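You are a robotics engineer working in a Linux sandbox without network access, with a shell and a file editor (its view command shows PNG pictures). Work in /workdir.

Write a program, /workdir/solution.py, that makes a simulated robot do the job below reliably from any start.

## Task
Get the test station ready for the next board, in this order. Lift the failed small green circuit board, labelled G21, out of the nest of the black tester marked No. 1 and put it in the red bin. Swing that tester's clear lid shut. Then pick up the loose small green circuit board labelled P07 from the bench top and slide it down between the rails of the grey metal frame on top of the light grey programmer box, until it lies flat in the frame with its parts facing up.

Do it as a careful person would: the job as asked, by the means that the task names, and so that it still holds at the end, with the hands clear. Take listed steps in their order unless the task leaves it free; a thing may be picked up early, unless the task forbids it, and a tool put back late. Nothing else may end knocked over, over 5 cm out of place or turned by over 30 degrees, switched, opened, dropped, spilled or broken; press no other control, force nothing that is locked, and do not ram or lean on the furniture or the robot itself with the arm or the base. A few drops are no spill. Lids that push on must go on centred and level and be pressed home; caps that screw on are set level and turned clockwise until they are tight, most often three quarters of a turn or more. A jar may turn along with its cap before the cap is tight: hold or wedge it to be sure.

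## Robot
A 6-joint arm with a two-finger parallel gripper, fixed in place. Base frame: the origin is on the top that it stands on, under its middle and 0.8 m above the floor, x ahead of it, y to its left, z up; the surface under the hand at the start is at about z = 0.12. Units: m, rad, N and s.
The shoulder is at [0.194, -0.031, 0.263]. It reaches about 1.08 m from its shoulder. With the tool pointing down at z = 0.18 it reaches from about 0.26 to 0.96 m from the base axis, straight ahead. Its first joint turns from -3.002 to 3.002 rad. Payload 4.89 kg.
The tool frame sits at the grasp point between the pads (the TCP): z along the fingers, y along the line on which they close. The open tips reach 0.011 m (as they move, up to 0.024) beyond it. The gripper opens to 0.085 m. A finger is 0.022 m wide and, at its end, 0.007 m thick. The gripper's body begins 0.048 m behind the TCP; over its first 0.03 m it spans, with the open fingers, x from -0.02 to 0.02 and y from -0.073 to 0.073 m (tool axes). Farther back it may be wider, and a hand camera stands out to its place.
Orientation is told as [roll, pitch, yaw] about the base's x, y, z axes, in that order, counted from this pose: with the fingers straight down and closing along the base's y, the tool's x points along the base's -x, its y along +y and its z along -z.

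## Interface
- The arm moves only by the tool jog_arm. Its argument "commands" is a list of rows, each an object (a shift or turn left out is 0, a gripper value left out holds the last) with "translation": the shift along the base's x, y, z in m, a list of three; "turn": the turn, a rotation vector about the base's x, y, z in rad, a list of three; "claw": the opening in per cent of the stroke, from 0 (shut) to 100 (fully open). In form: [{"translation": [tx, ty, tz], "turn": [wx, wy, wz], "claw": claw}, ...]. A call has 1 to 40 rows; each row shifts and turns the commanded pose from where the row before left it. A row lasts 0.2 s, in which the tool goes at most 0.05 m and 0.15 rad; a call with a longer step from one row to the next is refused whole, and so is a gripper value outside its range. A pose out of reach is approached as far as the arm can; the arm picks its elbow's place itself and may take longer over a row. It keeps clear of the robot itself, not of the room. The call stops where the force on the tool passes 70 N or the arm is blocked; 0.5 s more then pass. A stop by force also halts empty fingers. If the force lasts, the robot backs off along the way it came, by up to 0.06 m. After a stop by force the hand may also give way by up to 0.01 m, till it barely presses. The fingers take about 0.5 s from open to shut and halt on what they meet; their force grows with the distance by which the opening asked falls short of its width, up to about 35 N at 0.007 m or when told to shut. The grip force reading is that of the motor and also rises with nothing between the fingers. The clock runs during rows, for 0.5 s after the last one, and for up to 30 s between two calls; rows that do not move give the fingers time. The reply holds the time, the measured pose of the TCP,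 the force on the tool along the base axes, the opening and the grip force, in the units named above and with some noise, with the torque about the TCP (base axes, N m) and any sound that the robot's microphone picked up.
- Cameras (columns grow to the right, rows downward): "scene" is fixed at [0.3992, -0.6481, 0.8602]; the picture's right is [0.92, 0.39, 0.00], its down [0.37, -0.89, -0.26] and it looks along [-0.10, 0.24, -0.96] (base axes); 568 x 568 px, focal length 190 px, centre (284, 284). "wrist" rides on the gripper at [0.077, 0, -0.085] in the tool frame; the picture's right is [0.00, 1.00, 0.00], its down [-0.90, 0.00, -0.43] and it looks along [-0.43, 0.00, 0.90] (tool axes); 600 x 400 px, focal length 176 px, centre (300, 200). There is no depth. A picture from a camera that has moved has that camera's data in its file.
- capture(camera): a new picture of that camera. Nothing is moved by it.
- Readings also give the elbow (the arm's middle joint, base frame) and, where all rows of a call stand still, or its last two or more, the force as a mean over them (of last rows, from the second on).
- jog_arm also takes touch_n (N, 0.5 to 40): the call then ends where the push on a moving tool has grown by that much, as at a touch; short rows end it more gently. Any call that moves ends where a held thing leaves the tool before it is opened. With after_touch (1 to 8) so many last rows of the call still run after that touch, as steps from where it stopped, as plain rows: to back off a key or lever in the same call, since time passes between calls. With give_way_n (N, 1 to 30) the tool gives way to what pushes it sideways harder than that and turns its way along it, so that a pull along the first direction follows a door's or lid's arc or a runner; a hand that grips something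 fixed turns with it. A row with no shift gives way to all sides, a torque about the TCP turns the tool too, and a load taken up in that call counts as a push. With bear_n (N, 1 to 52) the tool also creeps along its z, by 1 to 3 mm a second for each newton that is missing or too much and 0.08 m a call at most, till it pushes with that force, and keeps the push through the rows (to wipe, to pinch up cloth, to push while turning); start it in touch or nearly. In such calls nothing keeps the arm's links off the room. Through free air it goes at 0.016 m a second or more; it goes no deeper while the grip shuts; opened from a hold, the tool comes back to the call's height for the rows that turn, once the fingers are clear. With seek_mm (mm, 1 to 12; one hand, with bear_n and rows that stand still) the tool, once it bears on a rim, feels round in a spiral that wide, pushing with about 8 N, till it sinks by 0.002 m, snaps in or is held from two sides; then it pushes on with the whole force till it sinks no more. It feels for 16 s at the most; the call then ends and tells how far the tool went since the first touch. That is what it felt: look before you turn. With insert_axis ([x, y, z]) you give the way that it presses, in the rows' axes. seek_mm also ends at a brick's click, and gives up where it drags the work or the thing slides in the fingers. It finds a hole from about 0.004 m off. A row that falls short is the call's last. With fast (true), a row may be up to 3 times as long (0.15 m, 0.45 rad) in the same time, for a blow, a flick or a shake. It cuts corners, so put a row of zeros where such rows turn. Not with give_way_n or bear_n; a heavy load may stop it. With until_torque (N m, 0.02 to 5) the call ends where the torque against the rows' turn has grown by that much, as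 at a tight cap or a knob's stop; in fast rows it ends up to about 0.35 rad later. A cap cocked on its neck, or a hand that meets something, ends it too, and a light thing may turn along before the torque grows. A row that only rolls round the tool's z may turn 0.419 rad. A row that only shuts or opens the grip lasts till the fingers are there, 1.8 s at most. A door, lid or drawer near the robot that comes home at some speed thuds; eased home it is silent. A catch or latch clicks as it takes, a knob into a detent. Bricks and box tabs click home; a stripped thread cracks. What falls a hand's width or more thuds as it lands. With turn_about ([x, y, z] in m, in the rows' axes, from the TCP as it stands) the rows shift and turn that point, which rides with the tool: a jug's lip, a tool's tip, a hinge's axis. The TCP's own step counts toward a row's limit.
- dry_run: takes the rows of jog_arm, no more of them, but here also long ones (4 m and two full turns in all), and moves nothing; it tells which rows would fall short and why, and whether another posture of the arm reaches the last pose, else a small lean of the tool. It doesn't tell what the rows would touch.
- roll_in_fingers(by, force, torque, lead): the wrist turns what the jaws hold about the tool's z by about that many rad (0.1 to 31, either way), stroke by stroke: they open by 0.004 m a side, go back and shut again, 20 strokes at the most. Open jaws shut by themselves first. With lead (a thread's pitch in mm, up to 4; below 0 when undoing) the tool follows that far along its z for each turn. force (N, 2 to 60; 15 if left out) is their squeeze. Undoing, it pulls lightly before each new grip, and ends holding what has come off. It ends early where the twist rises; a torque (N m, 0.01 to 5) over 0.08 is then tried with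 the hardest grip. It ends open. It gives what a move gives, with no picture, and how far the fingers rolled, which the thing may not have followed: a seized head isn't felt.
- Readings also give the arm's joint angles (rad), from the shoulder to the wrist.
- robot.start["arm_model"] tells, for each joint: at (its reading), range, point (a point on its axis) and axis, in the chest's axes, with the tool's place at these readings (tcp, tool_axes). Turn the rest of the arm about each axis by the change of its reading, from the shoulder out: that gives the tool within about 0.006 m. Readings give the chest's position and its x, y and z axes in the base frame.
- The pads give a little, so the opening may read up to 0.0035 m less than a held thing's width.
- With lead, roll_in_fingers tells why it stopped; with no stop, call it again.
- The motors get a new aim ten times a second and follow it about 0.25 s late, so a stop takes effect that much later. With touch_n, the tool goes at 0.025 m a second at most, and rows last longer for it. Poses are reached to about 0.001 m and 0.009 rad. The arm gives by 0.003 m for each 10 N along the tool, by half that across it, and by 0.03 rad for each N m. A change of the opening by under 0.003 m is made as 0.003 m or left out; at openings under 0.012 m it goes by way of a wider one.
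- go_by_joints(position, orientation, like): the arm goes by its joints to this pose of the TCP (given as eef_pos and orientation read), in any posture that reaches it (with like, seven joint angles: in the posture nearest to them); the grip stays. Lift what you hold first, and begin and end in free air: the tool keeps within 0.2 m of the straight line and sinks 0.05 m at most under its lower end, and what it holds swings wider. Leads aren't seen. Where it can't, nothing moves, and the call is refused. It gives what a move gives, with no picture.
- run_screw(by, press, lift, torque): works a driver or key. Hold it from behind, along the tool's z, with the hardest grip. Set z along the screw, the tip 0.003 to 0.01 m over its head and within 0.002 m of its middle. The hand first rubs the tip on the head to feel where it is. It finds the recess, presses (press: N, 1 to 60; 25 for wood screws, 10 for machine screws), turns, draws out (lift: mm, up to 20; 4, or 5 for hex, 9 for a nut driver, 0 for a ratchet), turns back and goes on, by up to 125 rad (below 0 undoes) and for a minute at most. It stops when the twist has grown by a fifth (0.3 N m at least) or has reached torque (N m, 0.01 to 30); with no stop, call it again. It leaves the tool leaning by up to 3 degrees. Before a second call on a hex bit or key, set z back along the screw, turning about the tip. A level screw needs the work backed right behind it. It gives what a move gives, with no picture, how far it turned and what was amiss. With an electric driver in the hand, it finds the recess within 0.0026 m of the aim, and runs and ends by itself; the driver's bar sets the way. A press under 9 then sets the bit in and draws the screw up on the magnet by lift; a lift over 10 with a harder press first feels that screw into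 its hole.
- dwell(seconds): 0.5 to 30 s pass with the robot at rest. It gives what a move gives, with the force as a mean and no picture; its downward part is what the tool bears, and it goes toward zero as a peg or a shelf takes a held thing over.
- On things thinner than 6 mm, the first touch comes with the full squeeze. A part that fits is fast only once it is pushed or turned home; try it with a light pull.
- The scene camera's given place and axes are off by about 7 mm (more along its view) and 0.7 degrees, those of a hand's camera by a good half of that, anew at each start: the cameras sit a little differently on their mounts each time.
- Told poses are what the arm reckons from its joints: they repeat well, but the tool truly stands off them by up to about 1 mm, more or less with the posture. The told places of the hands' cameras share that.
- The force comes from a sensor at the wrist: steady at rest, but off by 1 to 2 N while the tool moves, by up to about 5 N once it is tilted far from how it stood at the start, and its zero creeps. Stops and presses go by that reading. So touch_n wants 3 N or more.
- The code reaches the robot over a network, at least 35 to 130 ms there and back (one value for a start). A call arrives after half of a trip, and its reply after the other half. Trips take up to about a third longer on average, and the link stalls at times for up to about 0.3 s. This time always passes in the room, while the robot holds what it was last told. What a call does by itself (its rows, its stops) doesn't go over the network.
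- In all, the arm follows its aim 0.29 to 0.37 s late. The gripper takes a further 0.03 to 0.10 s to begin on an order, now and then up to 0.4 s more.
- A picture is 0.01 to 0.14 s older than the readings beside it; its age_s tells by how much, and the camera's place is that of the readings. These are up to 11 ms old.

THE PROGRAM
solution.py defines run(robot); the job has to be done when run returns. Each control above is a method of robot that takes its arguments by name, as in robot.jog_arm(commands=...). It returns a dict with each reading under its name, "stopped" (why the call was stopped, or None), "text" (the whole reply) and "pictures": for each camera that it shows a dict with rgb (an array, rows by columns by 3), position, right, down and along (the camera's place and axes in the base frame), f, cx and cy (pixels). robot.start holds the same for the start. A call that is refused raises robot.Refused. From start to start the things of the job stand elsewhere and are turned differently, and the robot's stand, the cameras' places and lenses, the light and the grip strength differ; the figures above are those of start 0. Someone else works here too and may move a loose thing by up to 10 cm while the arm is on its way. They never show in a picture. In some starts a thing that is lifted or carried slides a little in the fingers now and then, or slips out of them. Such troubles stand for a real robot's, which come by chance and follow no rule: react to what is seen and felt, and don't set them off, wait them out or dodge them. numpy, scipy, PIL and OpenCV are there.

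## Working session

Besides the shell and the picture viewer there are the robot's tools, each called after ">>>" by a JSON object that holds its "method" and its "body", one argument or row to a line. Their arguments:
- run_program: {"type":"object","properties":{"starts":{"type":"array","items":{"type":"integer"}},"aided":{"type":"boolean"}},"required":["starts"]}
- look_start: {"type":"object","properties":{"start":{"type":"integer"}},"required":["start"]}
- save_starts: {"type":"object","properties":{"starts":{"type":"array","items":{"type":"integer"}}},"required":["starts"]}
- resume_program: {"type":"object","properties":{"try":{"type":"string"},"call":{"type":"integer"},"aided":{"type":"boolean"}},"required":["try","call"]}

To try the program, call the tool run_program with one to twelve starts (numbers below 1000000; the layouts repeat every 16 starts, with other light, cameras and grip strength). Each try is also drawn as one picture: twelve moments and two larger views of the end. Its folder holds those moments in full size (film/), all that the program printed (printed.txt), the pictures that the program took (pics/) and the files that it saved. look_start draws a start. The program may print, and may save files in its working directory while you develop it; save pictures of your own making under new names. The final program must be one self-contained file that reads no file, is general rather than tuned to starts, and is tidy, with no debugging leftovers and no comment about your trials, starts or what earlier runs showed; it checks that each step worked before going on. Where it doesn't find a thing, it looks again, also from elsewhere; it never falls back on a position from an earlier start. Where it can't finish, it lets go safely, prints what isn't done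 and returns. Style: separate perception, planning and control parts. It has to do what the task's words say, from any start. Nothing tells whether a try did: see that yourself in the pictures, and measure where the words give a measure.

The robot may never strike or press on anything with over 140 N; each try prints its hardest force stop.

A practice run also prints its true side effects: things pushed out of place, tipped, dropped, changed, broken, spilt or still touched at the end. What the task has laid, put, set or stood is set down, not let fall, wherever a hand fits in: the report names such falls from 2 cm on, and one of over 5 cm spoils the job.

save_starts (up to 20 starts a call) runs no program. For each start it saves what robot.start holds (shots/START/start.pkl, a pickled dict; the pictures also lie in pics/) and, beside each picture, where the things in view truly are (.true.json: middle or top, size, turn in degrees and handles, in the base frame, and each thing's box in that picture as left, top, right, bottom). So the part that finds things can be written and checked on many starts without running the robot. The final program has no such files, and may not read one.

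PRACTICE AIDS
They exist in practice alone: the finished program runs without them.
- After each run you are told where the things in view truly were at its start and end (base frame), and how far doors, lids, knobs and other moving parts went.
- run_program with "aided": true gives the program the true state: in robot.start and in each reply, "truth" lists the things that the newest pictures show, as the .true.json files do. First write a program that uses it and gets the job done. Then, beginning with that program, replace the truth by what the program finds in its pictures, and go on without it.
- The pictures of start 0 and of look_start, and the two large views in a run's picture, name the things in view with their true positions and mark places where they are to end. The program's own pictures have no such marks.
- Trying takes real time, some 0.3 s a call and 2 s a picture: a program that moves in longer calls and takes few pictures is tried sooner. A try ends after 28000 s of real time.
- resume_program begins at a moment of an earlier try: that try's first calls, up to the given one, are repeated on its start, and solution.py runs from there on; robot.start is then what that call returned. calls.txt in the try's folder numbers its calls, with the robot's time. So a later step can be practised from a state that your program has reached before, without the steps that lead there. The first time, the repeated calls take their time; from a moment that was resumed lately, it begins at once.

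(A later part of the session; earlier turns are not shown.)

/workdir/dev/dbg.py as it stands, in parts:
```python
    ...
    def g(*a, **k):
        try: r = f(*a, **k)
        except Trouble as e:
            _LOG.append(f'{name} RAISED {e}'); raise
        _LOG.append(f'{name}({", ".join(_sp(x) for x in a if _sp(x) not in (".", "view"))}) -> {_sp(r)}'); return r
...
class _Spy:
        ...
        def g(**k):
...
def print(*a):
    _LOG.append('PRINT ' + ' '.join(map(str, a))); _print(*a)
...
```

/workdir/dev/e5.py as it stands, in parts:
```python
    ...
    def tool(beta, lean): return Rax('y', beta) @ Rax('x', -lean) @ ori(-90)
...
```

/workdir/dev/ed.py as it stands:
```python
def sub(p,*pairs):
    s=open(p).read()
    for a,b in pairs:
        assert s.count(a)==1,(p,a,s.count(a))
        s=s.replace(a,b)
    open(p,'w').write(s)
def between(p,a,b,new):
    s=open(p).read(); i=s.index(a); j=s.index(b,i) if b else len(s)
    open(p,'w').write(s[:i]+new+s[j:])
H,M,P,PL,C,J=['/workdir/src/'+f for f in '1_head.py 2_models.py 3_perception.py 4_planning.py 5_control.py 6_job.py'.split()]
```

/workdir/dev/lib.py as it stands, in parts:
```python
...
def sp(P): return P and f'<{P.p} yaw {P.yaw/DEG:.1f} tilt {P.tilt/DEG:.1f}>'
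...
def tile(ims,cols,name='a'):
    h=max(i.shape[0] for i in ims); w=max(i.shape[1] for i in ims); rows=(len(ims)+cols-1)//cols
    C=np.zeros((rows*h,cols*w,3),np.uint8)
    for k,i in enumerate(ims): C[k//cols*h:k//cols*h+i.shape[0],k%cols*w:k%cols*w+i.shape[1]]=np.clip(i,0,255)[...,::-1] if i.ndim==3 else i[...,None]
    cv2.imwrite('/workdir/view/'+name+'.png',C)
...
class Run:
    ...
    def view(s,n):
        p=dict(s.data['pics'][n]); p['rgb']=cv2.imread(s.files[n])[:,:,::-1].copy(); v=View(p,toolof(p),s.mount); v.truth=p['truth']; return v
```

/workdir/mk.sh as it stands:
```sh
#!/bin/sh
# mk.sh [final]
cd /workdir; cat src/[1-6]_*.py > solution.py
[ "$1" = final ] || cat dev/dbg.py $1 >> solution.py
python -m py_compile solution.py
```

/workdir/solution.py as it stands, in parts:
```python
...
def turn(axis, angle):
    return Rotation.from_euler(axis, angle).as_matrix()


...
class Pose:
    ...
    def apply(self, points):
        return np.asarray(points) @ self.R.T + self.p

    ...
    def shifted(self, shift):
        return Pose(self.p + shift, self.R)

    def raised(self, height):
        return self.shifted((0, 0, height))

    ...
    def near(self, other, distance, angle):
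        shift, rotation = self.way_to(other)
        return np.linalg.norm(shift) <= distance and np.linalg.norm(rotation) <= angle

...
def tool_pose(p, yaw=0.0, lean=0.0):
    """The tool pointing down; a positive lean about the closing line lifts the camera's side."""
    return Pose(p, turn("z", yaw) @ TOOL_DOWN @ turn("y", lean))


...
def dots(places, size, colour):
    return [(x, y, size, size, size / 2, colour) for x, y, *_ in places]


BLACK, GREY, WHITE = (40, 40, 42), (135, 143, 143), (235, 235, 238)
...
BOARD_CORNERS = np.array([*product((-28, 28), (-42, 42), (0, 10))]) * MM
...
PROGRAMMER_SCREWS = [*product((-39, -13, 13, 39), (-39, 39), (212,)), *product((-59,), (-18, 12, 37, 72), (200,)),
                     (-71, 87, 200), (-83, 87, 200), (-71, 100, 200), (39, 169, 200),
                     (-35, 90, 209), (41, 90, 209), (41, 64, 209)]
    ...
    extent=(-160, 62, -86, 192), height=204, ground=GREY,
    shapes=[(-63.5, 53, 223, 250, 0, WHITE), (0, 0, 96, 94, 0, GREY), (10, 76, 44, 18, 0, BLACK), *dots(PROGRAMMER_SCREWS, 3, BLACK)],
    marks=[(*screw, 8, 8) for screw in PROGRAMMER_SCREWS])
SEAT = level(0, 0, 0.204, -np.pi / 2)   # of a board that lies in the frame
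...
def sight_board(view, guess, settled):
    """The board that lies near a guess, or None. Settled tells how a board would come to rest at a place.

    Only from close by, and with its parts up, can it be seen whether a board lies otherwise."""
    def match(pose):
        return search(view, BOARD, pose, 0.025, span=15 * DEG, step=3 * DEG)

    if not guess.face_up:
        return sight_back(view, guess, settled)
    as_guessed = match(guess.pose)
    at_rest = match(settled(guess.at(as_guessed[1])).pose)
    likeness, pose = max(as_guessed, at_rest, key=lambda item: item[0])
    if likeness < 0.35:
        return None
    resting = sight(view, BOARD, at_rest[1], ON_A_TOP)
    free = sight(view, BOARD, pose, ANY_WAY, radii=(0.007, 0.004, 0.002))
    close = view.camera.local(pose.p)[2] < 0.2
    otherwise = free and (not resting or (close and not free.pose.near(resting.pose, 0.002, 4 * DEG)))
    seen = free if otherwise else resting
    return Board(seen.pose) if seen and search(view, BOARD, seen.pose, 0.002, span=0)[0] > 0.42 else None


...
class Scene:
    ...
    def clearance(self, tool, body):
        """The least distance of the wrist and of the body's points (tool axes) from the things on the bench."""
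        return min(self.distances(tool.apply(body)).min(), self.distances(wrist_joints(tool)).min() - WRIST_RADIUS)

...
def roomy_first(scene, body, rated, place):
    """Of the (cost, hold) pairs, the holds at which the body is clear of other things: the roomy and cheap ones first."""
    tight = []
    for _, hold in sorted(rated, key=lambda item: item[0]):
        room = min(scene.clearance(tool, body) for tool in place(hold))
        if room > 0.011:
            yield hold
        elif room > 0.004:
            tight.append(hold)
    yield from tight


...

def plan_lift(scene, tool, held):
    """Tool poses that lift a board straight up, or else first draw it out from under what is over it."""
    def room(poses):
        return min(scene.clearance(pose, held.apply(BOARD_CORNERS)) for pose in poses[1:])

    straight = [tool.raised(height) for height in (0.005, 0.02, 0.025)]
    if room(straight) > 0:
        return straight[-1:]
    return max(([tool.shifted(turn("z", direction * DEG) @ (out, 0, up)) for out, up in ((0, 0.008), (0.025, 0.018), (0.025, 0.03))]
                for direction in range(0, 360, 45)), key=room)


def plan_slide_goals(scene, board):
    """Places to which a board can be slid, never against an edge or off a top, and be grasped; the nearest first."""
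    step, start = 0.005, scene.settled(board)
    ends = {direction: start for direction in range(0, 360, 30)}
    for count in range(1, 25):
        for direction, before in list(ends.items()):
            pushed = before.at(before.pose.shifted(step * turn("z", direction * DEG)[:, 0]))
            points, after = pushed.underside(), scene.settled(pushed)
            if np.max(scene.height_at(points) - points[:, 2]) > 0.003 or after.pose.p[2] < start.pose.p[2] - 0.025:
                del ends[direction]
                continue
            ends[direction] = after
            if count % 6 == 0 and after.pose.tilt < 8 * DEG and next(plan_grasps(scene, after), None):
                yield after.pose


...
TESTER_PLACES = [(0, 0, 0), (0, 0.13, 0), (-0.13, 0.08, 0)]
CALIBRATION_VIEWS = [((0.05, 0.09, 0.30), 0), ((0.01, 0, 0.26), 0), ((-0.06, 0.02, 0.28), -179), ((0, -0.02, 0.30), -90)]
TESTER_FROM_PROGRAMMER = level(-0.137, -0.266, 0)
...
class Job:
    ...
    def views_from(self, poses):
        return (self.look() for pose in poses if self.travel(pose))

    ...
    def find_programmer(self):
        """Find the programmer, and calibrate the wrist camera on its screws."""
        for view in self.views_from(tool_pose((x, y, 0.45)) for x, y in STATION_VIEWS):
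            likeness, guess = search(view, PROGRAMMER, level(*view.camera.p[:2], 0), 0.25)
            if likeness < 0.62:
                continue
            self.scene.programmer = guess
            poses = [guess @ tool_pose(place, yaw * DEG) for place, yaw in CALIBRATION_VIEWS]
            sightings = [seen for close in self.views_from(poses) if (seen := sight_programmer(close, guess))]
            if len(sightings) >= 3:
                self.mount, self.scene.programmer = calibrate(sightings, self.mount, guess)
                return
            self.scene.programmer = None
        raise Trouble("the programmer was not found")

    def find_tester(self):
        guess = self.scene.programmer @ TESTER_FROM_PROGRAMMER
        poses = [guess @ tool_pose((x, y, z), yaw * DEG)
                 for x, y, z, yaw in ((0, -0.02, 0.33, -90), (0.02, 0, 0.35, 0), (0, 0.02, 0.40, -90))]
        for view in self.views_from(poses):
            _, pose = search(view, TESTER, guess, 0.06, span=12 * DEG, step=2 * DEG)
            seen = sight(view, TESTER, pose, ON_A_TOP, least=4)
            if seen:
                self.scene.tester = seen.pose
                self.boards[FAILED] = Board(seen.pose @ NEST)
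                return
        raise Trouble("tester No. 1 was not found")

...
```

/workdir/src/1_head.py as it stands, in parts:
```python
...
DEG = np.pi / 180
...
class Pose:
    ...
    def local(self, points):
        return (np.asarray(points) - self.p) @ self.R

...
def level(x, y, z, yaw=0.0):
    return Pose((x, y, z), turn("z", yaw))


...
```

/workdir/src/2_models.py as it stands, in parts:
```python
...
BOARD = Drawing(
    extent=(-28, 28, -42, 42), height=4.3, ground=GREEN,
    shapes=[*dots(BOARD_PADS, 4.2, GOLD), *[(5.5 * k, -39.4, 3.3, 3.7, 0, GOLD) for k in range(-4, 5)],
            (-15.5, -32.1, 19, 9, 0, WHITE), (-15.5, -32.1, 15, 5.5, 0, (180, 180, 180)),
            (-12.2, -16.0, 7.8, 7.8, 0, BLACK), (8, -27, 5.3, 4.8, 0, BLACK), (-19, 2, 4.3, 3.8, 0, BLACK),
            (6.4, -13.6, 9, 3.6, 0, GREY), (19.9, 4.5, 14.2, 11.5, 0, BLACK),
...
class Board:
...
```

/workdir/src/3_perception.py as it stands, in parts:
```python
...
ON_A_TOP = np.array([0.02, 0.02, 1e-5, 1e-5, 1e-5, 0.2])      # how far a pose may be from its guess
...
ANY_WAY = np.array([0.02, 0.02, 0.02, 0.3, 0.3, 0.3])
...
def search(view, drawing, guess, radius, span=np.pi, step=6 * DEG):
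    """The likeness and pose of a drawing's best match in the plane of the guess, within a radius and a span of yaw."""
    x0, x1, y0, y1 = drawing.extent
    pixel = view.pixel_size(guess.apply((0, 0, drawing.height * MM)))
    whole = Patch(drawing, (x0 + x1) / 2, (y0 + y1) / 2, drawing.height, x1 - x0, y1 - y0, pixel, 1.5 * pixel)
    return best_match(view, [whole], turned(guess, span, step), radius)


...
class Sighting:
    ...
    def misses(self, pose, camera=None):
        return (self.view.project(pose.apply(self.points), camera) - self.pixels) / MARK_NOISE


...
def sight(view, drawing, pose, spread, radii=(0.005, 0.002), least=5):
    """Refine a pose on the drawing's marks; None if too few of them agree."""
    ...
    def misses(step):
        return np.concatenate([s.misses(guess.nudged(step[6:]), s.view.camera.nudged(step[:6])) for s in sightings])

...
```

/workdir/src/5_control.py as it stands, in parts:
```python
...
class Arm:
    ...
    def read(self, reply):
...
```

```bash
cd /workdir; ls runs | tail -12; cat runs/026_start53/printed.txt; grep -n -v "^  #" runs/026_start53/log.txt | cut -c1-200 | tail -40; cat dev/cycG.py; cat dev/ed.py; cat dev/lib.py
```

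```text
022_start37
022_start38
024_start36
025_start36
025_start43
025_start53
026_start36
026_start43
026_start49
026_start51
026_start53
026_start55
P07: board P07 is not where it was seen
The job is done.
84:sight_board(F<0.3774 -0.1458 0.0000 yaw 153.0 tilt 0.0>) -> F<0.3779 -0.1465 0.0000 yaw 152.6 tilt 0.0>
85:read_label(<0.3779 -0.1465 0.0000 yaw 152.6 tilt 0.0>, [G21, P07]) -> P07
86:find_board(P07) -> F<0.3779 -0.1465 0.0000 yaw 152.6 tilt 0.0>
87:seated(F<0.3779 -0.1465 0.0000 yaw 152.6 tilt 0.0>) -> False
91:find_bin(218, <0.5043 0.1433 0.0000 yaw -10.9 tilt 0.0>) -> <0.5043 0.1433 0.0000 yaw -10.9 tilt 0.0>
94:sight_board(F<0.3779 -0.1465 0.0000 yaw 152.6 tilt 0.0>) -> F<0.3778 -0.1458 -0.0000 yaw 152.5 tilt 0.0>
95:read_label(<0.3778 -0.1458 -0.0000 yaw 152.5 tilt 0.0>, [G21, P07]) -> P07
98:sight_board(F<0.3778 -0.1458 -0.0000 yaw 152.5 tilt 0.0>) -> None
99:pick RAISED board P07 is not where it was seen
100:PRINT P07: board P07 is not where it was seen
103:sight_board(F<0.3778 -0.1458 -0.0000 yaw 152.5 tilt 0.0>) -> None
104:sight_board(F<0.3780 -0.0793 0.0000 yaw 153.0 tilt 0.0>) -> F<0.3766 -0.0796 -0.0001 yaw 152.2 tilt 7.9>
105:read_label(<0.3766 -0.0796 -0.0001 yaw 152.2 tilt 7.9>, [G21, P07]) -> P07
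106:find_board(P07) -> F<0.3766 -0.0796 -0.0001 yaw 152.2 tilt 7.9>
107:seated(F<0.3766 -0.0796 -0.0001 yaw 152.2 tilt 7.9>) -> False
108:pick(P07) -> False
112:find_bin(218, <0.5043 0.1433 0.0000 yaw -10.9 tilt 0.0>) -> <0.5043 0.1433 0.0000 yaw -10.9 tilt 0.0>
115:feel(<0.3822 -0.0711 0.0204 yaw 0.0 tilt 180.0>) -> 0.0085
118:slide(P07, <itertools.islice object at 0x7fdc1cbd42) -> None
120:sight_board(F<0.4066 -0.0796 0.0000 yaw 152.2 tilt 0.0>) -> F<0.4054 -0.0788 -0.0000 yaw 153.0 tilt 0.0>
121:read_label(<0.4054 -0.0788 -0.0000 yaw 153.0 tilt 0.0>, [G21, P07]) -> P07
122:find_board(P07) -> F<0.4054 -0.0788 -0.0000 yaw 153.0 tilt 0.0>
123:seated(F<0.4054 -0.0788 -0.0000 yaw 153.0 tilt 0.0>) -> False
127:find_bin(218, <0.5043 0.1433 0.0000 yaw -10.9 tilt 0.0>) -> <0.5043 0.1433 0.0000 yaw -10.9 tilt 0.0>
130:sight_board(F<0.4054 -0.0788 -0.0000 yaw 153.0 tilt 0.0>) -> F<0.4056 -0.0789 -0.0000 yaw 153.1 tilt 0.0>
131:read_label(<0.4056 -0.0789 -0.0000 yaw 153.1 tilt 0.0>, [G21, P07]) -> P07
134:sight_board(F<0.4056 -0.0789 -0.0000 yaw 153.1 tilt 0.0>) -> F<0.4055 -0.0789 0.0000 yaw 152.9 tilt 0.0>
135:read_label(<0.4055 -0.0789 0.0000 yaw 152.9 tilt 0.0>, [G21, P07]) -> P07
138:feel(<0.4127 -0.0646 0.0142 yaw -117.1 tilt 180.0>) -> 0.0029
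143:sight_held_board(<0.4049 -0.0785 0.0249 yaw 152.9 tilt 0.1>) -> <0.4052 -0.0785 0.0247 yaw 152.5 tilt 0.4>
144:pick(P07) -> True
149:sight_held_board(<0.2506 -0.4629 0.2371 yaw -90.1 tilt 0.3>) -> <0.2506 -0.4629 0.2372 yaw -90.1 tilt 0.3>
152:feel(<0.2351 -0.4622 0.2300 yaw 0.2 tilt 179.8>) -> 0.0021
154:sight_held_board(<0.2509 -0.4625 0.2118 yaw -90.3 tilt 0.1>) -> <0.2509 -0.4625 0.2118 yaw -90.3 tilt 0.1>
157:put_in_frame() -> None
159:sight_board(F<0.2510 -0.4622 0.2040 yaw -90.1 tilt 0.0>) -> F<0.2509 -0.4629 0.2040 yaw -90.4 tilt 0.0>
160:read_label(<0.2509 -0.4629 0.2040 yaw -90.4 tilt 0.0>, [G21, P07]) -> P07
161:find_board(P07) -> F<0.2509 -0.4629 0.2040 yaw -90.4 tilt 0.0>
162:seated(F<0.2509 -0.4629 0.2040 yaw -90.4 tilt 0.0>) -> True
163:PRINT The job is done.
import random as _rnd
class _Stop(BaseException): pass
_C = dict(left=None, limit=10**9, truth=None, rng=_rnd.Random())
_spy_get = _Spy.__getattr__
def _stress(s, name):
    g = _spy_get(s, name)
    def h(**k):
        if s.n > _C['limit']: raise _Stop()
        j = _JOB[0] if _JOB else None
        if name == 'jog_arm' and _C['left'] is not None and j.arm.held and 'translation' in k['commands'][0]:
            rows = k['commands']
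            if 'touch_n' in k: _C['left'] = 0; del k['touch_n']; rows = [dict(translation=[0, 0, 0])]
            i = _C['left']
            if i < len(rows):
                k['commands'] = rows[:i] + [dict(rows[i], claw=76)] + rows[i + 1:i + 3] + [dict(claw=76)] * (len(rows) < 38)
                _C['left'] = None; _LOG.append(f'DROP row {i} of {len(rows)}'); _C['truth'] = 'want'
            else: _C['left'] -= len(rows)
        rep = g(**k)
        if name == 'capture' and _C['truth'] == 'want':
            near = [t for t in rep.get('truth') or [] if t['name'] == 'circuit board' and t['centre'][2] < 0.41]
            if near:
                t = min(near, key=lambda t: np.hypot(*(np.array(t['centre'][:2]) - j.arm.pose.p[:2])))
                _C['truth'] = f"{(_C['frame'].local(t['centre']) * 1000).round().astype(int).tolist()} tilt {t.get('tilt') or 0}"
        return rep
    return h
_Spy.__getattr__ = _stress
_msgs = []
def print(*a): _LOG.append('PRINT ' + ' '.join(map(str, a))); _msgs.append(str(a[0]))
def _cycles(robot, name, count, lo, hi):
    j = Job(robot); a = j.arm; j.survey(); j.scene.lid_shut = False
    _C['frame'] = j.scene.tester if name == FAILED else j.scene.programmer
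    if name == NEXT: j.travel(tool_pose((*BENCH_VIEWS[2], 0.32)))
    home = j.find_board(name).pose
    real = j.put_in_bin if name == FAILED else j.put_in_frame
    out = []
    for c in range(count):
        row = _C['left'] = _C['rng'].randint(lo, hi); _C['limit'] = robot.n + 230; n0 = robot.n; _msgs.clear(); done = []; k0 = len(_LOG)
        _LOG.append(f'CYCLE {c}')
        def put():
            if _C['left'] is not None or (name == NEXT and not j.boards[name].face_up): return real()
            if not j.boards[name].face_up: j.lay_on_programmer(); raise _Stop('face down G21 recovered')
            tool = home @ a.held.inverse()
            if not j.travel(tool.raised(0.03)): raise _Stop('no way home')
            j.set_down(name, tool); a.guide([a.pose, a.pose.raised(0.05)]); done.append(1)
        res = 'ok'
        try: j.deliver(name, put, lambda b: bool(done) or (j.seated(b) if name == NEXT else j.scene.in_bin(b.pose.p)))
        except (Trouble, _Stop) as e: res = 'FAIL ' + str(e)
        if res == 'ok' and not done: res = 'arrived'
        acts = ''.join(l[0] for l in _LOG[k0:] if l.startswith(('slide(', 'turn_over(')))
        out.append(f'#{n0} r{row} {_C["truth"]} {robot.n - n0}c {acts} {[m[5:32] for m in _msgs if "slipped" not in m] or ""} {res}')
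        if res != 'ok': break
    _print('\n'.join(out))
def _run(robot): _cycles(robot, FAILED, 7, 3, 14)
def sub(p,*pairs):
    s=open(p).read()
    for a,b in pairs:
        assert s.count(a)==1,(p,a,s.count(a))
        s=s.replace(a,b)
    open(p,'w').write(s)
def between(p,a,b,new):
    s=open(p).read(); i=s.index(a); j=s.index(b,i) if b else len(s)
    open(p,'w').write(s[:i]+new+s[j:])
H,M,P,PL,C,J=['/workdir/src/'+f for f in '1_head.py 2_models.py 3_perception.py 4_planning.py 5_control.py 6_job.py'.split()]
import sys,pickle,time,json,glob,re
exec(''.join(open(f).read() for f in sorted(glob.glob('/workdir/src/[1-6]_*.py'))))
np.set_printoptions(precision=4,suppress=True,linewidth=200)
def sp(P): return P and f'<{P.p} yaw {P.yaw/DEG:.1f} tilt {P.tilt/DEG:.1f}>'
def loadpic(f):
    if f.endswith('.pkl'): return pickle.load(open(f,'rb'))
    d=json.load(open(f.replace('.png','.json'))); d['rgb']=cv2.imread(f)[:,:,::-1].copy(); return d
def tile(ims,cols,name='a'):
    h=max(i.shape[0] for i in ims); w=max(i.shape[1] for i in ims); rows=(len(ims)+cols-1)//cols
    C=np.zeros((rows*h,cols*w,3),np.uint8)
    for k,i in enumerate(ims): C[k//cols*h:k//cols*h+i.shape[0],k%cols*w:k%cols*w+i.shape[1]]=np.clip(i,0,255)[...,::-1] if i.ndim==3 else i[...,None]
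    cv2.imwrite('/workdir/view/'+name+'.png',C)
def toolof(p): return Pose(p['eef'],Rotation.from_euler('xyz',p['ori']).as_matrix()@TOOL_DOWN)
class Run:
    def __init__(s,d):
        s.d=f'/workdir/runs/{d}/'; s.data=pickle.load(open(s.d+'data.pkl','rb')); P=lambda k:s.data[k] and Pose(*s.data[k])
        s.mount=P('mount'); s.scene=Scene(P('programmer'),P('tester'),P('bin')); s.ids=list(s.data['pics'])
        s.files=dict(zip(s.ids,[f for f in sorted(glob.glob(s.d+'pics/*_wrist.png')) if '/000_' not in f]))
    def view(s,n):
        p=dict(s.data['pics'][n]); p['rgb']=cv2.imread(s.files[n])[:,:,::-1].copy(); v=View(p,toolof(p),s.mount); v.truth=p['truth']; return v
```

```bash
cd /workdir; sed -n 80,122p runs/026_start53/log.txt | cut -c1-170; cat > dev/t1.py <<'E'
exec(open('/workdir/dev/lib.py').read())
r=Run('026_start53'); print(r.ids)
ids=r.ids[-12:-6]; print(ids)
tile([r.view(n).rgb for n in ids],2)
E
python dev/t1.py
```

```text
  #67 t=109.3 n=1 [0.0674, -0.7239, 0.2194] [0, -20, -90] F[0.0, 0.0, 0.6] op 0.0262 
  #68 t=111.1 n=5 [0.0677, -0.6962, 0.2937] [0, -20, -90] F[0.1, 0.0, 0.8] op 0.0262 
  #70 t=115.5 n=18 [0.44, -0.2202, 0.3202] [0, 0, 0] F[0.4, 0.5, -0.2] op 0.0262 
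  #71 pic 
sight_board(F<0.3774 -0.1458 0.0000 yaw 153.0 tilt 0.0>) -> F<0.3779 -0.1465 0.0000 yaw 152.6 tilt 0.0>
read_label(<0.3779 -0.1465 0.0000 yaw 152.6 tilt 0.0>, [G21, P07]) -> P07
find_board(P07) -> F<0.3779 -0.1465 0.0000 yaw 152.6 tilt 0.0>
seated(F<0.3779 -0.1465 0.0000 yaw 152.6 tilt 0.0>) -> False
  #73 t=117.8 n=1 [0.4399, -0.2203, 0.3201] [0, 0, 0] F[0.6, 0.4, -0.7] op 0.0676 
  #74 t=121.8 n=16 [0.3857, -0.1317, 0.3202] [0, 0, -117] F[0.6, 0.0, -0.4] op 0.0676 
  #75 pic 
find_bin(218, <0.5043 0.1433 0.0000 yaw -10.9 tilt 0.0>) -> <0.5043 0.1433 0.0000 yaw -10.9 tilt 0.0>
  #76 t=125.3 n=13 [0.3855, -0.1322, 0.0799] [0, 0, -118] F[0.1, 0.5, 0.3] op 0.0676 
  #77 pic 
sight_board(F<0.3779 -0.1465 0.0000 yaw 152.6 tilt 0.0>) -> F<0.3778 -0.1458 -0.0000 yaw 152.5 tilt 0.0>
read_label(<0.3778 -0.1458 -0.0000 yaw 152.5 tilt 0.0>, [G21, P07]) -> P07
  #78 t=126.9 n=3 [0.3857, -0.1316, 0.0401] [0, 0, -117] F[-0.1, 0.3, 0.0] op 0.0676 
  #79 pic 
sight_board(F<0.3778 -0.1458 -0.0000 yaw 152.5 tilt 0.0>) -> None
pick RAISED board P07 is not where it was seen
PRINT P07: board P07 is not where it was seen
  #80 t=128.4 n=3 [0.3853, -0.1314, 0.0893] [0, 0, -117] F[-0.2, 0.4, 0.0] op 0.0676 
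  #81 pic 
sight_board(F<0.3778 -0.1458 -0.0000 yaw 152.5 tilt 0.0>) -> None
sight_board(F<0.3780 -0.0793 0.0000 yaw 153.0 tilt 0.0>) -> F<0.3766 -0.0796 -0.0001 yaw 152.2 tilt 7.9>
read_label(<0.3766 -0.0796 -0.0001 yaw 152.2 tilt 7.9>, [G21, P07]) -> P07
find_board(P07) -> F<0.3766 -0.0796 -0.0001 yaw 152.2 tilt 7.9>
seated(F<0.3766 -0.0796 -0.0001 yaw 152.2 tilt 7.9>) -> False
pick(P07) -> False
  #83 t=131.1 n=1 [0.3852, -0.1313, 0.0897] [0, 0, -117] F[-0.1, 0.2, 0.2] op 0.0 
  #84 t=135.3 n=17 [0.3818, -0.0714, 0.0907] [0, 0, 0] F[0.5, -0.1, 0.0] op 0.0 
  #85 pic 
find_bin(218, <0.5043 0.1433 0.0000 yaw -10.9 tilt 0.0>) -> <0.5043 0.1433 0.0000 yaw -10.9 tilt 0.0>
  #86 t=136.7 n=3 [0.3823, -0.071, 0.0509] [0, 0, 0] F[-0.2, 0.4, -0.2] op 0.0 
  #87 t=139.3 n=11 [0.3823, -0.071, 0.0289] [0, 0, 0] F[-0.2, 0.7, -0.2] op 0.0 stopped in row 10: the force on the tool changed by as much as was asked; the commanded po
feel(<0.3822 -0.0711 0.0204 yaw 0.0 tilt 180.0>) -> 0.0085
  #88 t=142.3 n=11 [0.4118, -0.0709, 0.0288] [0, 0, 0] F[-2.7, 0.2, 6.8] op 0.0 
  #89 t=143.6 n=3 [0.4118, -0.0704, 0.0874] [0, 0, 0] F[0.0, 0.3, -0.4] op 0.0 
slide(P07, <itertools.islice object at 0x7fdc1cbd42) -> None
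  #90 pic 
sight_board(F<0.4066 -0.0796 0.0000 yaw 152.2 tilt 0.0>) -> F<0.4054 -0.0788 -0.0000 yaw 153.0 tilt 0.0>
read_label(<0.4054 -0.0788 -0.0000 yaw 153.0 tilt 0.0>, [G21, P07]) -> P07
find_board(P07) -> F<0.4054 -0.0788 -0.0000 yaw 153.0 tilt 0.0>
[1, 8, 11, 14, 17, 20, 23, 26, 29, 30, 35, 37, 43, 50, 54, 55, 71, 75, 77, 79, 81, 85, 90, 94, 96, 98, 104, 111, 114, 117]
[77, 79, 81, 85, 90, 94]
```

View /workdir/view/a.png

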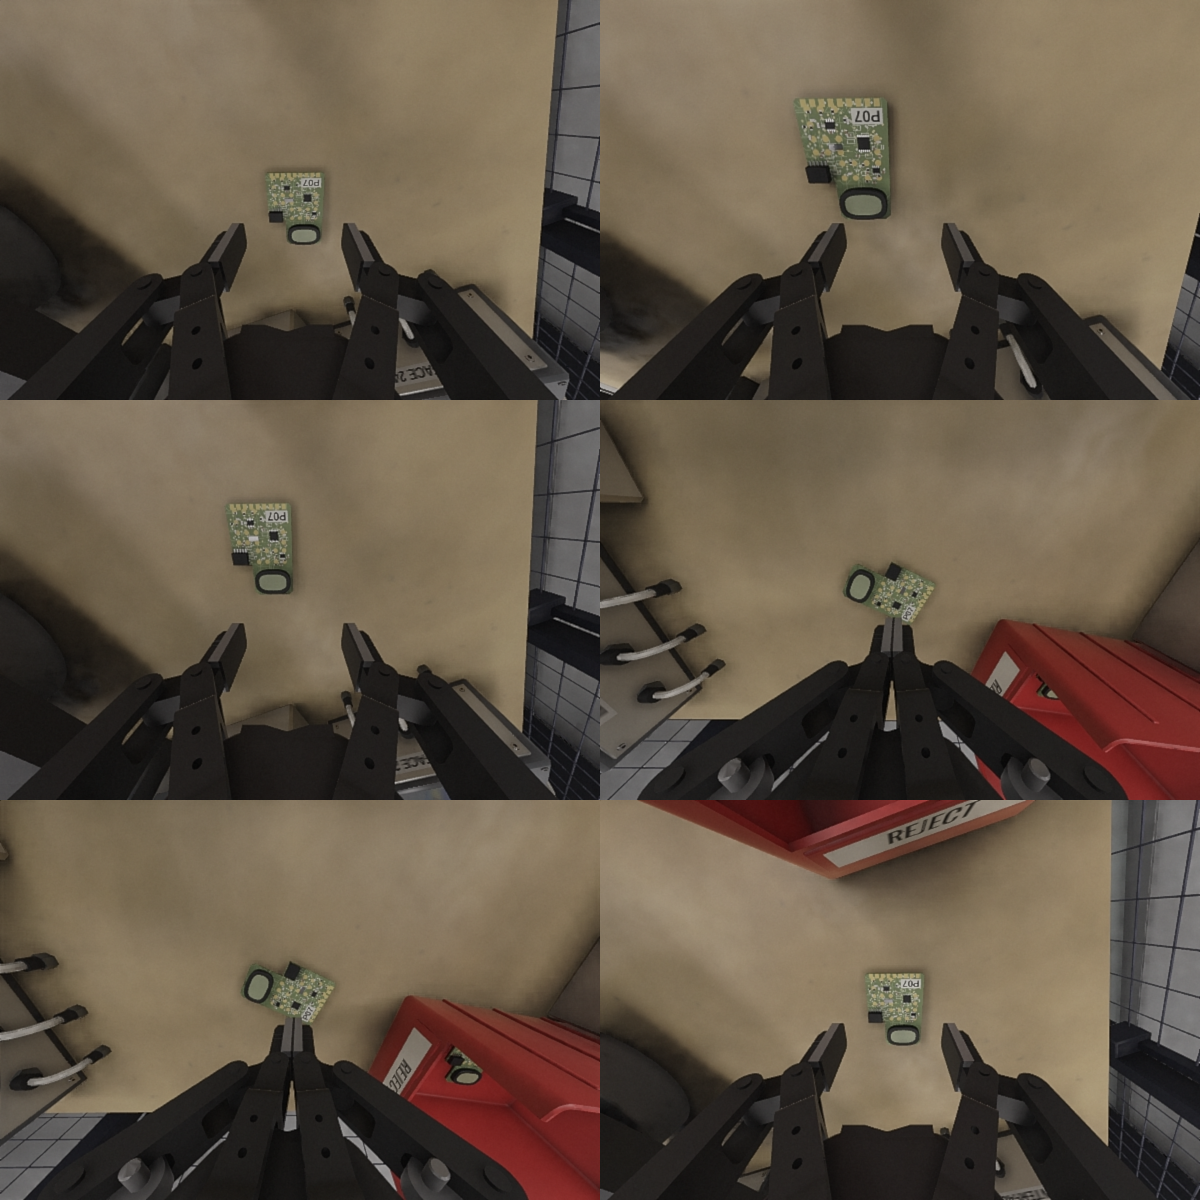

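```bash
cd /workdir; cat > dev/t1.py <<'E'
exec(open('/workdir/dev/lib.py').read())
r=Run('026_start53'); v=r.view(81); g=Board(level(0.3780,-0.0793,0,153*DEG))
_,p=search(v,BOARD,g.pose,0.025,span=15*DEG,step=3*DEG)
a=sight(v,BOARD,p,ON_A_TOP); b=sight(v,BOARD,p,ANY_WAY,radii=(0.007,0.004,0.002))
print(sp(a.pose),len(a.points),sp(b.pose),len(b.points),v.camera.local(p.p))
print(np.linalg.norm(a.misses(a.pose),axis=1),np.linalg.norm(b.misses(b.pose),axis=1))
E
python dev/t1.py; grep -h "^sight_board.*-> F" runs/02[2-6]*/log.txt | awk '{t=$NF; sub(">","",t); if (t+0>2) print}' | cut -c1-150 | head -50
```

```text
<[ 0.3775 -0.0799 -0.    ] yaw 152.7 tilt 0.0> 8 <[ 0.3766 -0.0796 -0.0001] yaw 152.2 tilt 7.9> 8 [-0.0358 -0.0445  0.1703]
[0.0819 0.2569 0.7366 0.8774 1.7957 0.8457 2.1443 0.9645] [0.3988 0.4695 0.6395 0.2151 0.6033 0.7283 0.2276 2.149 ]
sight_board(F<0.3780 -0.0793 0.0000 yaw 153.0 tilt 0.0>) -> F<0.3766 -0.0796 -0.0001 yaw 152.2 tilt 7.9>
```

```bash
cd /workdir; cat > dev/e.py <<'E'
exec(open('/workdir/dev/ed.py').read())
sub(P,("not free.pose.near(resting.pose, 0.002, 4 * DEG)","not free.pose.near(resting.pose, 0.0025, 12 * DEG)"))
sub(M,("""(10, 76, 44, 18, 0, BLACK), *dots(PROGRAMMER_SCREWS, 3, BLACK)],""","""(10, 76, 44, 18, 0, BLACK),
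            *dots(PROGRAMMER_SCREWS, 3, BLACK)],"""))
sub(PL,('''"""Of the (cost, hold) pairs, the holds at which the body is clear of other things: the roomy and cheap ones first."""''',
 '''"""Of the (cost, hold) pairs, the holds that keep the body clear of other things; roomy and cheap ones first."""'''))
between(PL,"def plan_lift","def plan_slide_goals",'''def plan_lift(scene, tool, held):
    """Tool poses that lift a board straight up, or else first draw it out from under what is over it."""
    def room(poses):
        return min(scene.clearance(pose, held.apply(BOARD_CORNERS)) for pose in poses[1:])

    def drawn_out(direction):
        return [tool.shifted(turn("z", direction) @ way) for way in ((0, 0, 0.008), (0.025, 0, 0.018), (0.025, 0, 0.03))]

    straight = [tool.raised(height) for height in (0.005, 0.02, 0.025)]
    return straight[-1:] if room(straight) > 0 else max(map(drawn_out, np.arange(0, 360, 45) * DEG), key=room)


''')
sub(PL,('''        return [tool.shifted(turn("z", direction) @ way) for way in ((0, 0, 0.008), (0.025, 0, 0.018), (0.025, 0, 0.03))]
''','''        way = (0, 0, 0.008), (0.025, 0, 0.018), (0.025, 0, 0.03)
        return [tool.shifted(turn("z", direction) @ shift) for shift in way]
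'''))
sub(J,("CALIBRATION_VIEWS = [((0.05, 0.09, 0.30), 0), ((0.01, 0, 0.26), 0), ((-0.06, 0.02, 0.28), -179), ((0, -0.02, 0.30), -90)]",
"CALIBRATION_VIEWS = [(0.05, 0.09, 0.30, 0), (0.01, 0, 0.26, 0), (-0.06, 0.02, 0.28, -179), (0, -0.02, 0.30, -90)]\nTESTER_VIEWS = [(0, -0.02, 0.33, -90), (0.02, 0, 0.35, 0), (0, 0.02, 0.40, -90)]     # x, y, z and degrees of yaw"),
("for place, yaw in CALIBRATION_VIEWS]","for *place, yaw in CALIBRATION_VIEWS]"),
("""        poses = [guess @ tool_pose((x, y, z), yaw * DEG)
                 for x, y, z, yaw in ((0, -0.02, 0.33, -90), (0.02, 0, 0.35, 0), (0, 0.02, 0.40, -90))]
        for view in self.views_from(poses):
""","""        for view in self.views_from(guess @ tool_pose(place, yaw * DEG) for *place, yaw in TESTER_VIEWS):
"""))
E
python dev/e.py; ./mk.sh final; awk 'length>120{print FILENAME":"FNR": "length}' src/*; python -m pyflakes solution.py 2>&1 | head; python - <<'E'
import re,ast
s=open('/workdir/solution.py').read(); t=ast.parse(s)
names=set()
for n in ast.walk(t):
    if isinstance(n,(ast.FunctionDef,ast.ClassDef)): names.add(n.name)
for n in t.body:
    if isinstance(n,ast.Assign):
        for x in ast.walk(n.targets[0]):
            if isinstance(x,ast.Name): names.add(x.id)
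    if isinstance(n,(ast.Import,ast.ImportFrom)):
        for a in n.names: names.add(a.asname or a.name)
print([n for n in names if len(re.findall(r'\b'+n+r'\b',s))<2])
E
```

```text
python3.13: No module named pyflakes
['run', '__matmul__']
```

```bash
cd /workdir; ./mk.sh dev/cycG.py
```

```text
(no output)
```

>>> {"method": "run_program", "body": {
  "starts": [35,37,38,33],
  "aided": true
}}

```text
start 35: the program ran to its end; ended at 255 s after 207 calls; force stops 0; side effects: board g was dropped, not set down; circuit board was let fall 12 cm into its place; picture: runs/027_start35/film.png
truly, at the start (base frame, m): circuit board middle [0.164, -0.778, 0.147], turned 180.0 degrees; reject bin middle [0.362, 0.022, 0.063], turned 132.0 degrees; far tester lid middle [0.35, -0.777, 0.202], turned to 128.0 degrees (shut 0.0, open 128.0); circuit board middle [0.405, -0.171, 0.005], turned 120.0 degrees; programmer nest top [0.301, -0.512, 0.204], turned -90.0 degrees
truly, at the end (base frame, m): circuit board middle [0.157, -0.62, 0.125], turned 111.0 degrees; reject bin middle [0.362, 0.022, 0.063], turned 132.0 degrees; far tester lid middle [0.35, -0.777, 0.202], turned to 128.0 degrees (shut 0.0, open 128.0); circuit board middle [0.405, -0.171, 0.005], turned 120.0 degrees; programmer nest top [0.301, -0.512, 0.204], turned -90.0 degrees; far tester probe nest middle [0.175, -0.766, 0.129], slid to -0.0 (shut 0.0, open 0.004); far tester power switch middle [0.026, -0.813, 0.136], turned to 90.0 degrees (shut 0.0, open 90.0); far tester start button middle [-0.038, -0.822, 0.131], slid to -0.0 (shut 0.0, open 0.004); far tester reset button middle [-0.038, -0.868, 0.131], slid to -0.0 (shut 0.0, open 0.004); turner head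 middle [-0.225, -0.616, 0.154], turned to 0.0 degrees (shut 0.0, open 180.0); thing middle [0.45, -0.772, 0.045], turned 180.0 degrees; tray clamp pad middle [0.282, -0.951, 0.439], slid to -0.0 (shut 0.0, open 0.02)
truly, parts that move: far tester lid turns from 0 (shut) to 128 (open) degrees: 128 at the start, 128 to 128 on the way, 128 at the end; far tester probe nest slides from 0 (shut) to 4 (open) mm: -0 at the start, -0 to 1.2 on the way, -0 at the end; turner jaw switch turns from 0 (shut) to 90 (open) degrees: 0 at the start, 0 to 0 on the way, 0 at the end; far tester power switch turns from 0 (shut) to 90 (open) degrees: 90 at the start, 90 to 90 on the way, 90 at the end; tray clamp pad slides from 0 (shut) to 20 (open) mm: -0 at the start, -0 to -0 on the way, -0 at the end; near tester lid turns from 0 (shut) to 128 (open) degrees: 128 at the start, 128 to 128 on the way, 128 at the end; programmer power switch turns from 0 (shut) to 90 (open) degrees: 90 at the start, 90 to 90 on the way, 90 at the end; near tester probe nest slides from 0 (shut) to 4 (open) mm: -0 at the start, -0 to -0 on the way, -0 at the end
#26 r14 [17, 159, 125] tilt 174 181c sssssssssss  FAIL board G21 could not be put away

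start 37: the program ran to its end; ended at 425 s after 444 calls; force stops 0; side effects: none; picture: runs/027_start37/film.png
truly, at the start (base frame, m): circuit board middle [0.114, -0.728, 0.147], turned 180.0 degrees; reject bin middle [0.505, 0.144, 0.063], turned -11.0 degrees; far tester lid middle [0.3, -0.727, 0.202], turned to 128.0 degrees (shut 0.0, open 128.0); circuit board middle [0.378, -0.146, 0.005], turned 153.0 degrees; programmer nest top [0.251, -0.462, 0.204], turned -90.0 degrees; far tester probe nest middle [0.125, -0.716, 0.129], slid to -0.0 (shut 0.0, open 0.004); tray clamp pad middle [0.232, -0.901, 0.439], slid to -0.0 (shut 0.0, open 0.02); far tester power switch middle [-0.024, -0.763, 0.136], turned to 90.0 degrees (shut 0.0, open 90.0); far tester start button middle [-0.088, -0.772, 0.131], slid to -0.0 (shut 0.0, open 0.004)
truly, at the end (base frame, m): circuit board middle [0.114, -0.728, 0.147], turned 180.0 degrees; reject bin middle [0.505, 0.144, 0.063], turned -11.0 degrees; far tester lid middle [0.3, -0.727, 0.202], turned to 128.0 degrees (shut 0.0, open 128.0); circuit board middle [0.378, -0.146, 0.005], turned 153.0 degrees; programmer nest top [0.251, -0.462, 0.204], turned -90.0 degrees; far tester probe nest middle [0.125, -0.716, 0.129], slid to -0.0 (shut 0.0, open 0.004); far tester power switch middle [-0.024, -0.763, 0.136], turned to 90.0 degrees (shut 0.0, open 90.0); far tester start button middle [-0.088, -0.772, 0.131], slid to -0.0 (shut 0.0, open 0.004); far tester reset button middle [-0.088, -0.818, 0.131], slid to -0.0 (shut 0.0, open 0.004); air shut-off lever middle [0.062, -0.993, 0.084], turned to 0.0 degrees (shut 0.0, open 90.0); tray clamp pad middle [0.232, -0.901, 0.439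], slid to -0.0 (shut 0.0, open 0.02); thing middle [0.4, -0.722, 0.045], turned -180.0 degrees; circuit board middle [0.163, -1.048, 0.442], turned -180.0 degrees; turner head middle [-0.274, -0.566, 0.154], turned to 0.0 degrees (shut 0.0, open 180.0); circuit board middle [0.238, -1.047, 0.442], turned -179.0 degrees
truly, parts that move: far tester lid turns from 0 (shut) to 128 (open) degrees: 128 at the start, 128 to 128 on the way, 128 at the end; far tester probe nest slides from 0 (shut) to 4 (open) mm: -0 at the start, -0 to 1.3 on the way, -0 at the end; tray clamp pad slides from 0 (shut) to 20 (open) mm: -0 at the start, -0 to -0 on the way, -0 at the end; far tester power switch turns from 0 (shut) to 90 (open) degrees: 90 at the start, 90 to 90 on the way, 90 at the end; far tester start button slides from 0 (shut) to 4 (open) mm: -0 at the start, -0 to -0 on the way, -0 at the end; programmer power switch turns from 0 (shut) to 90 (open) degrees: 90 at the start, 90 to 90 on the way, 90 at the end; near tester lid turns from 0 (shut) to 128 (open) degrees: 128 at the start, 128 to 128 on the way, 128 at the end; near tester probe nest slides from 0 (shut) to 4 (open) mm: -0 at the start, -0 to -0 on the way, -0 at the end
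#26 r7 [3, 25, 147] tilt 0 56c   ok
#82 r5 [-1, 0, 147] tilt 0 40c   ok
#122 r6 [0, 2, 147] tilt 0 40c   ok
#162 r14 [-5, 105, 137] tilt 0 42c   ok
#204 r13 [26, 137, 133] tilt 11 109c  ['board G21 is not where it w'] ok
#313 r10 [7, 52, 147] tilt 0 75c   ok
#388 r6 [2, 1, 147] tilt 0 56c   ok

start 38: the program ran to its end; ended at 406 s after 271 calls; force stops 0; side effects: board g was dropped, not set down; circuit board was let fall 11 cm into its place; picture: runs/027_start38/film.png
truly, at the start (base frame, m): circuit board middle [0.114, -0.778, 0.147], turned 180.0 degrees; reject bin middle [0.484, -0.047, 0.063], turned 51.0 degrees; far tester lid middle [0.3, -0.777, 0.202], turned to 128.0 degrees (shut 0.0, open 128.0); circuit board middle [0.387, -0.236, 0.005], turned -96.0 degrees; programmer nest top [0.251, -0.512, 0.204], turned -90.0 degrees; programmer power switch middle [0.235, -0.316, 0.103], turned to 90.0 degrees (shut 0.0, open 90.0)
truly, at the end (base frame, m): circuit board middle [0.142, -0.634, 0.133], turned -158.0 degrees; reject bin middle [0.484, -0.047, 0.063], turned 51.0 degrees; far tester lid middle [0.3, -0.777, 0.202], turned to 128.0 degrees (shut 0.0, open 128.0); circuit board middle [0.387, -0.236, 0.005], turned -96.0 degrees; programmer nest top [0.251, -0.512, 0.204], turned -90.0 degrees; near tester lid middle [0.49, 0.313, 0.202], turned to 128.0 degrees (shut 0.0, open 128.0); near tester probe nest middle [0.315, 0.324, 0.129], slid to -0.0 (shut 0.0, open 0.004); near tester power switch middle [0.166, 0.277, 0.136], turned to 90.0 degrees (shut 0.0, open 90.0); marker pen middle [0.54, 0.353, 0.009], turned -100.0 degrees
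truly, parts that move: far tester lid turns from 0 (shut) to 128 (open) degrees: 128 at the start, 128 to 128 on the way, 128 at the end; programmer power switch turns from 0 (shut) to 90 (open) degrees: 90 at the start, 90 to 90 on the way, 90 at the end; far tester probe nest slides from 0 (shut) to 4 (open) mm: -0 at the start, -0 to 1.4 on the way, -0 at the end; turner jaw switch turns from 0 (shut) to 90 (open) degrees: 0 at the start, 0 to 0 on the way, 0 at the end; far tester power switch turns from 0 (shut) to 90 (open) degrees: 90 at the start, 90 to 90 on the way, 90 at the end; tray clamp pad slides from 0 (shut) to 20 (open) mm: -0 at the start, -0 to -0 on the way, -0 at the end; near tester lid turns from 0 (shut) to 128 (open) degrees: 128 at the start, 128 to 128 on the way, 128 at the end; far tester start button slides from 0 (shut) to 4 (open) mm: -0 at the start, -0 to -0 on the way, -0 at the end
#26 r9 [6, 74, 143] tilt 11 69c   ok
#95 r13 [27, 144, 133] tilt 10 176c  ['this is board P07'] FAIL board G21 was not found

start 33: the program ran to its end; ended at 361 s after 346 calls; force stops 0; side effects: none; picture: runs/027_start33/film.png
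truly, at the start (base frame, m): circuit board middle [0.064, -0.778, 0.147], turned 180.0 degrees; reject bin middle [0.455, -0.003, 0.063], turned -38.0 degrees; far tester lid middle [0.25, -0.777, 0.202], turned to 128.0 degrees (shut 0.0, open 128.0); circuit board middle [0.305, -0.236, 0.005], turned -87.0 degrees; programmer nest top [0.201, -0.512, 0.204], turned -90.0 degrees
truly, at the end (base frame, m): circuit board middle [0.064, -0.778, 0.147], turned 180.0 degrees; reject bin middle [0.455, -0.003, 0.063], turned -38.0 degrees; far tester lid middle [0.25, -0.777, 0.202], turned to 128.0 degrees (shut 0.0, open 128.0); circuit board middle [0.305, -0.236, 0.005], turned -87.0 degrees; programmer nest top [0.201, -0.512, 0.204], turned -90.0 degrees; far tester probe nest middle [0.075, -0.766, 0.129], slid to -0.0 (shut 0.0, open 0.004); far tester power switch middle [-0.074, -0.813, 0.136], turned to 90.0 degrees (shut 0.0, open 90.0); far tester start button middle [-0.138, -0.822, 0.131], slid to -0.0 (shut 0.0, open 0.004); far tester reset button middle [-0.138, -0.868, 0.131], slid to -0.0 (shut 0.0, open 0.004); air shut-off lever middle [0.012, -1.043, 0.084], turned to 0.0 degrees (shut 0.0, open 90.0); tray clamp pad middle [0.182, -0.951, 0.439], slid to -0.0 (shut 0.0, open 0.02); thing middle [0.35, -0.772, 0.045], turned -180.0 degrees; circuit board middle [0.113, -1.098, 0.442], turned -180.0 degrees; turner head middle [-0.324, -0.616, 0.154], turned to 0.0 degrees (shut 0.0, open 180.0); circuit board middle [0.188, -1.097, 0.442], turned -179.0 degrees
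truly, parts that move: far tester lid turns from 0 (shut) to 128 (open) degrees: 128 at the start, 128 to 128 on the way, 128 at the end; programmer power switch turns from 0 (shut) to 90 (open) degrees: 90 at the start, 90 to 90 on the way, 90 at the end; programmer write button slides from 0 (shut) to 4 (open) mm: -0 at the start, -0 to -0 on the way, -0 at the end; far tester probe nest slides from 0 (shut) to 4 (open) mm: -0 at the start, -0 to 1.2 on the way, -0 at the end; far tester power switch turns from 0 (shut) to 90 (open) degrees: 90 at the start, 90 to 90 on the way, 90 at the end; tray clamp pad slides from 0 (shut) to 20 (open) mm: -0 at the start, -0 to -0 on the way, -0 at the end; near tester lid turns from 0 (shut) to 128 (open) degrees: 128 at the start, 128 to 128 on the way, 128 at the end; far tester start button slides from 0 (shut) to 4 (open) mm: -0 at the start, -0 to -0 on the way, -0 at the end
#26 r3 [-2, 0, 147] tilt 0 34c   ok
#60 r5 [-3, 0, 147] tilt 0 45c   ok
#105 r11 [-7, 2, 147] tilt 0 73c  ['board G21 is not where it w'] ok
#178 r11 [8, 98, 137] tilt 0 39c   ok
#217 r10 [8, 98, 137] tilt 0 39c   ok
#256 r8 [4, 64, 145] tilt 11 39c   ok
#295 r12 [13, 115, 137] tilt 0 51c  ['board G21 is not where it w'] ok
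```

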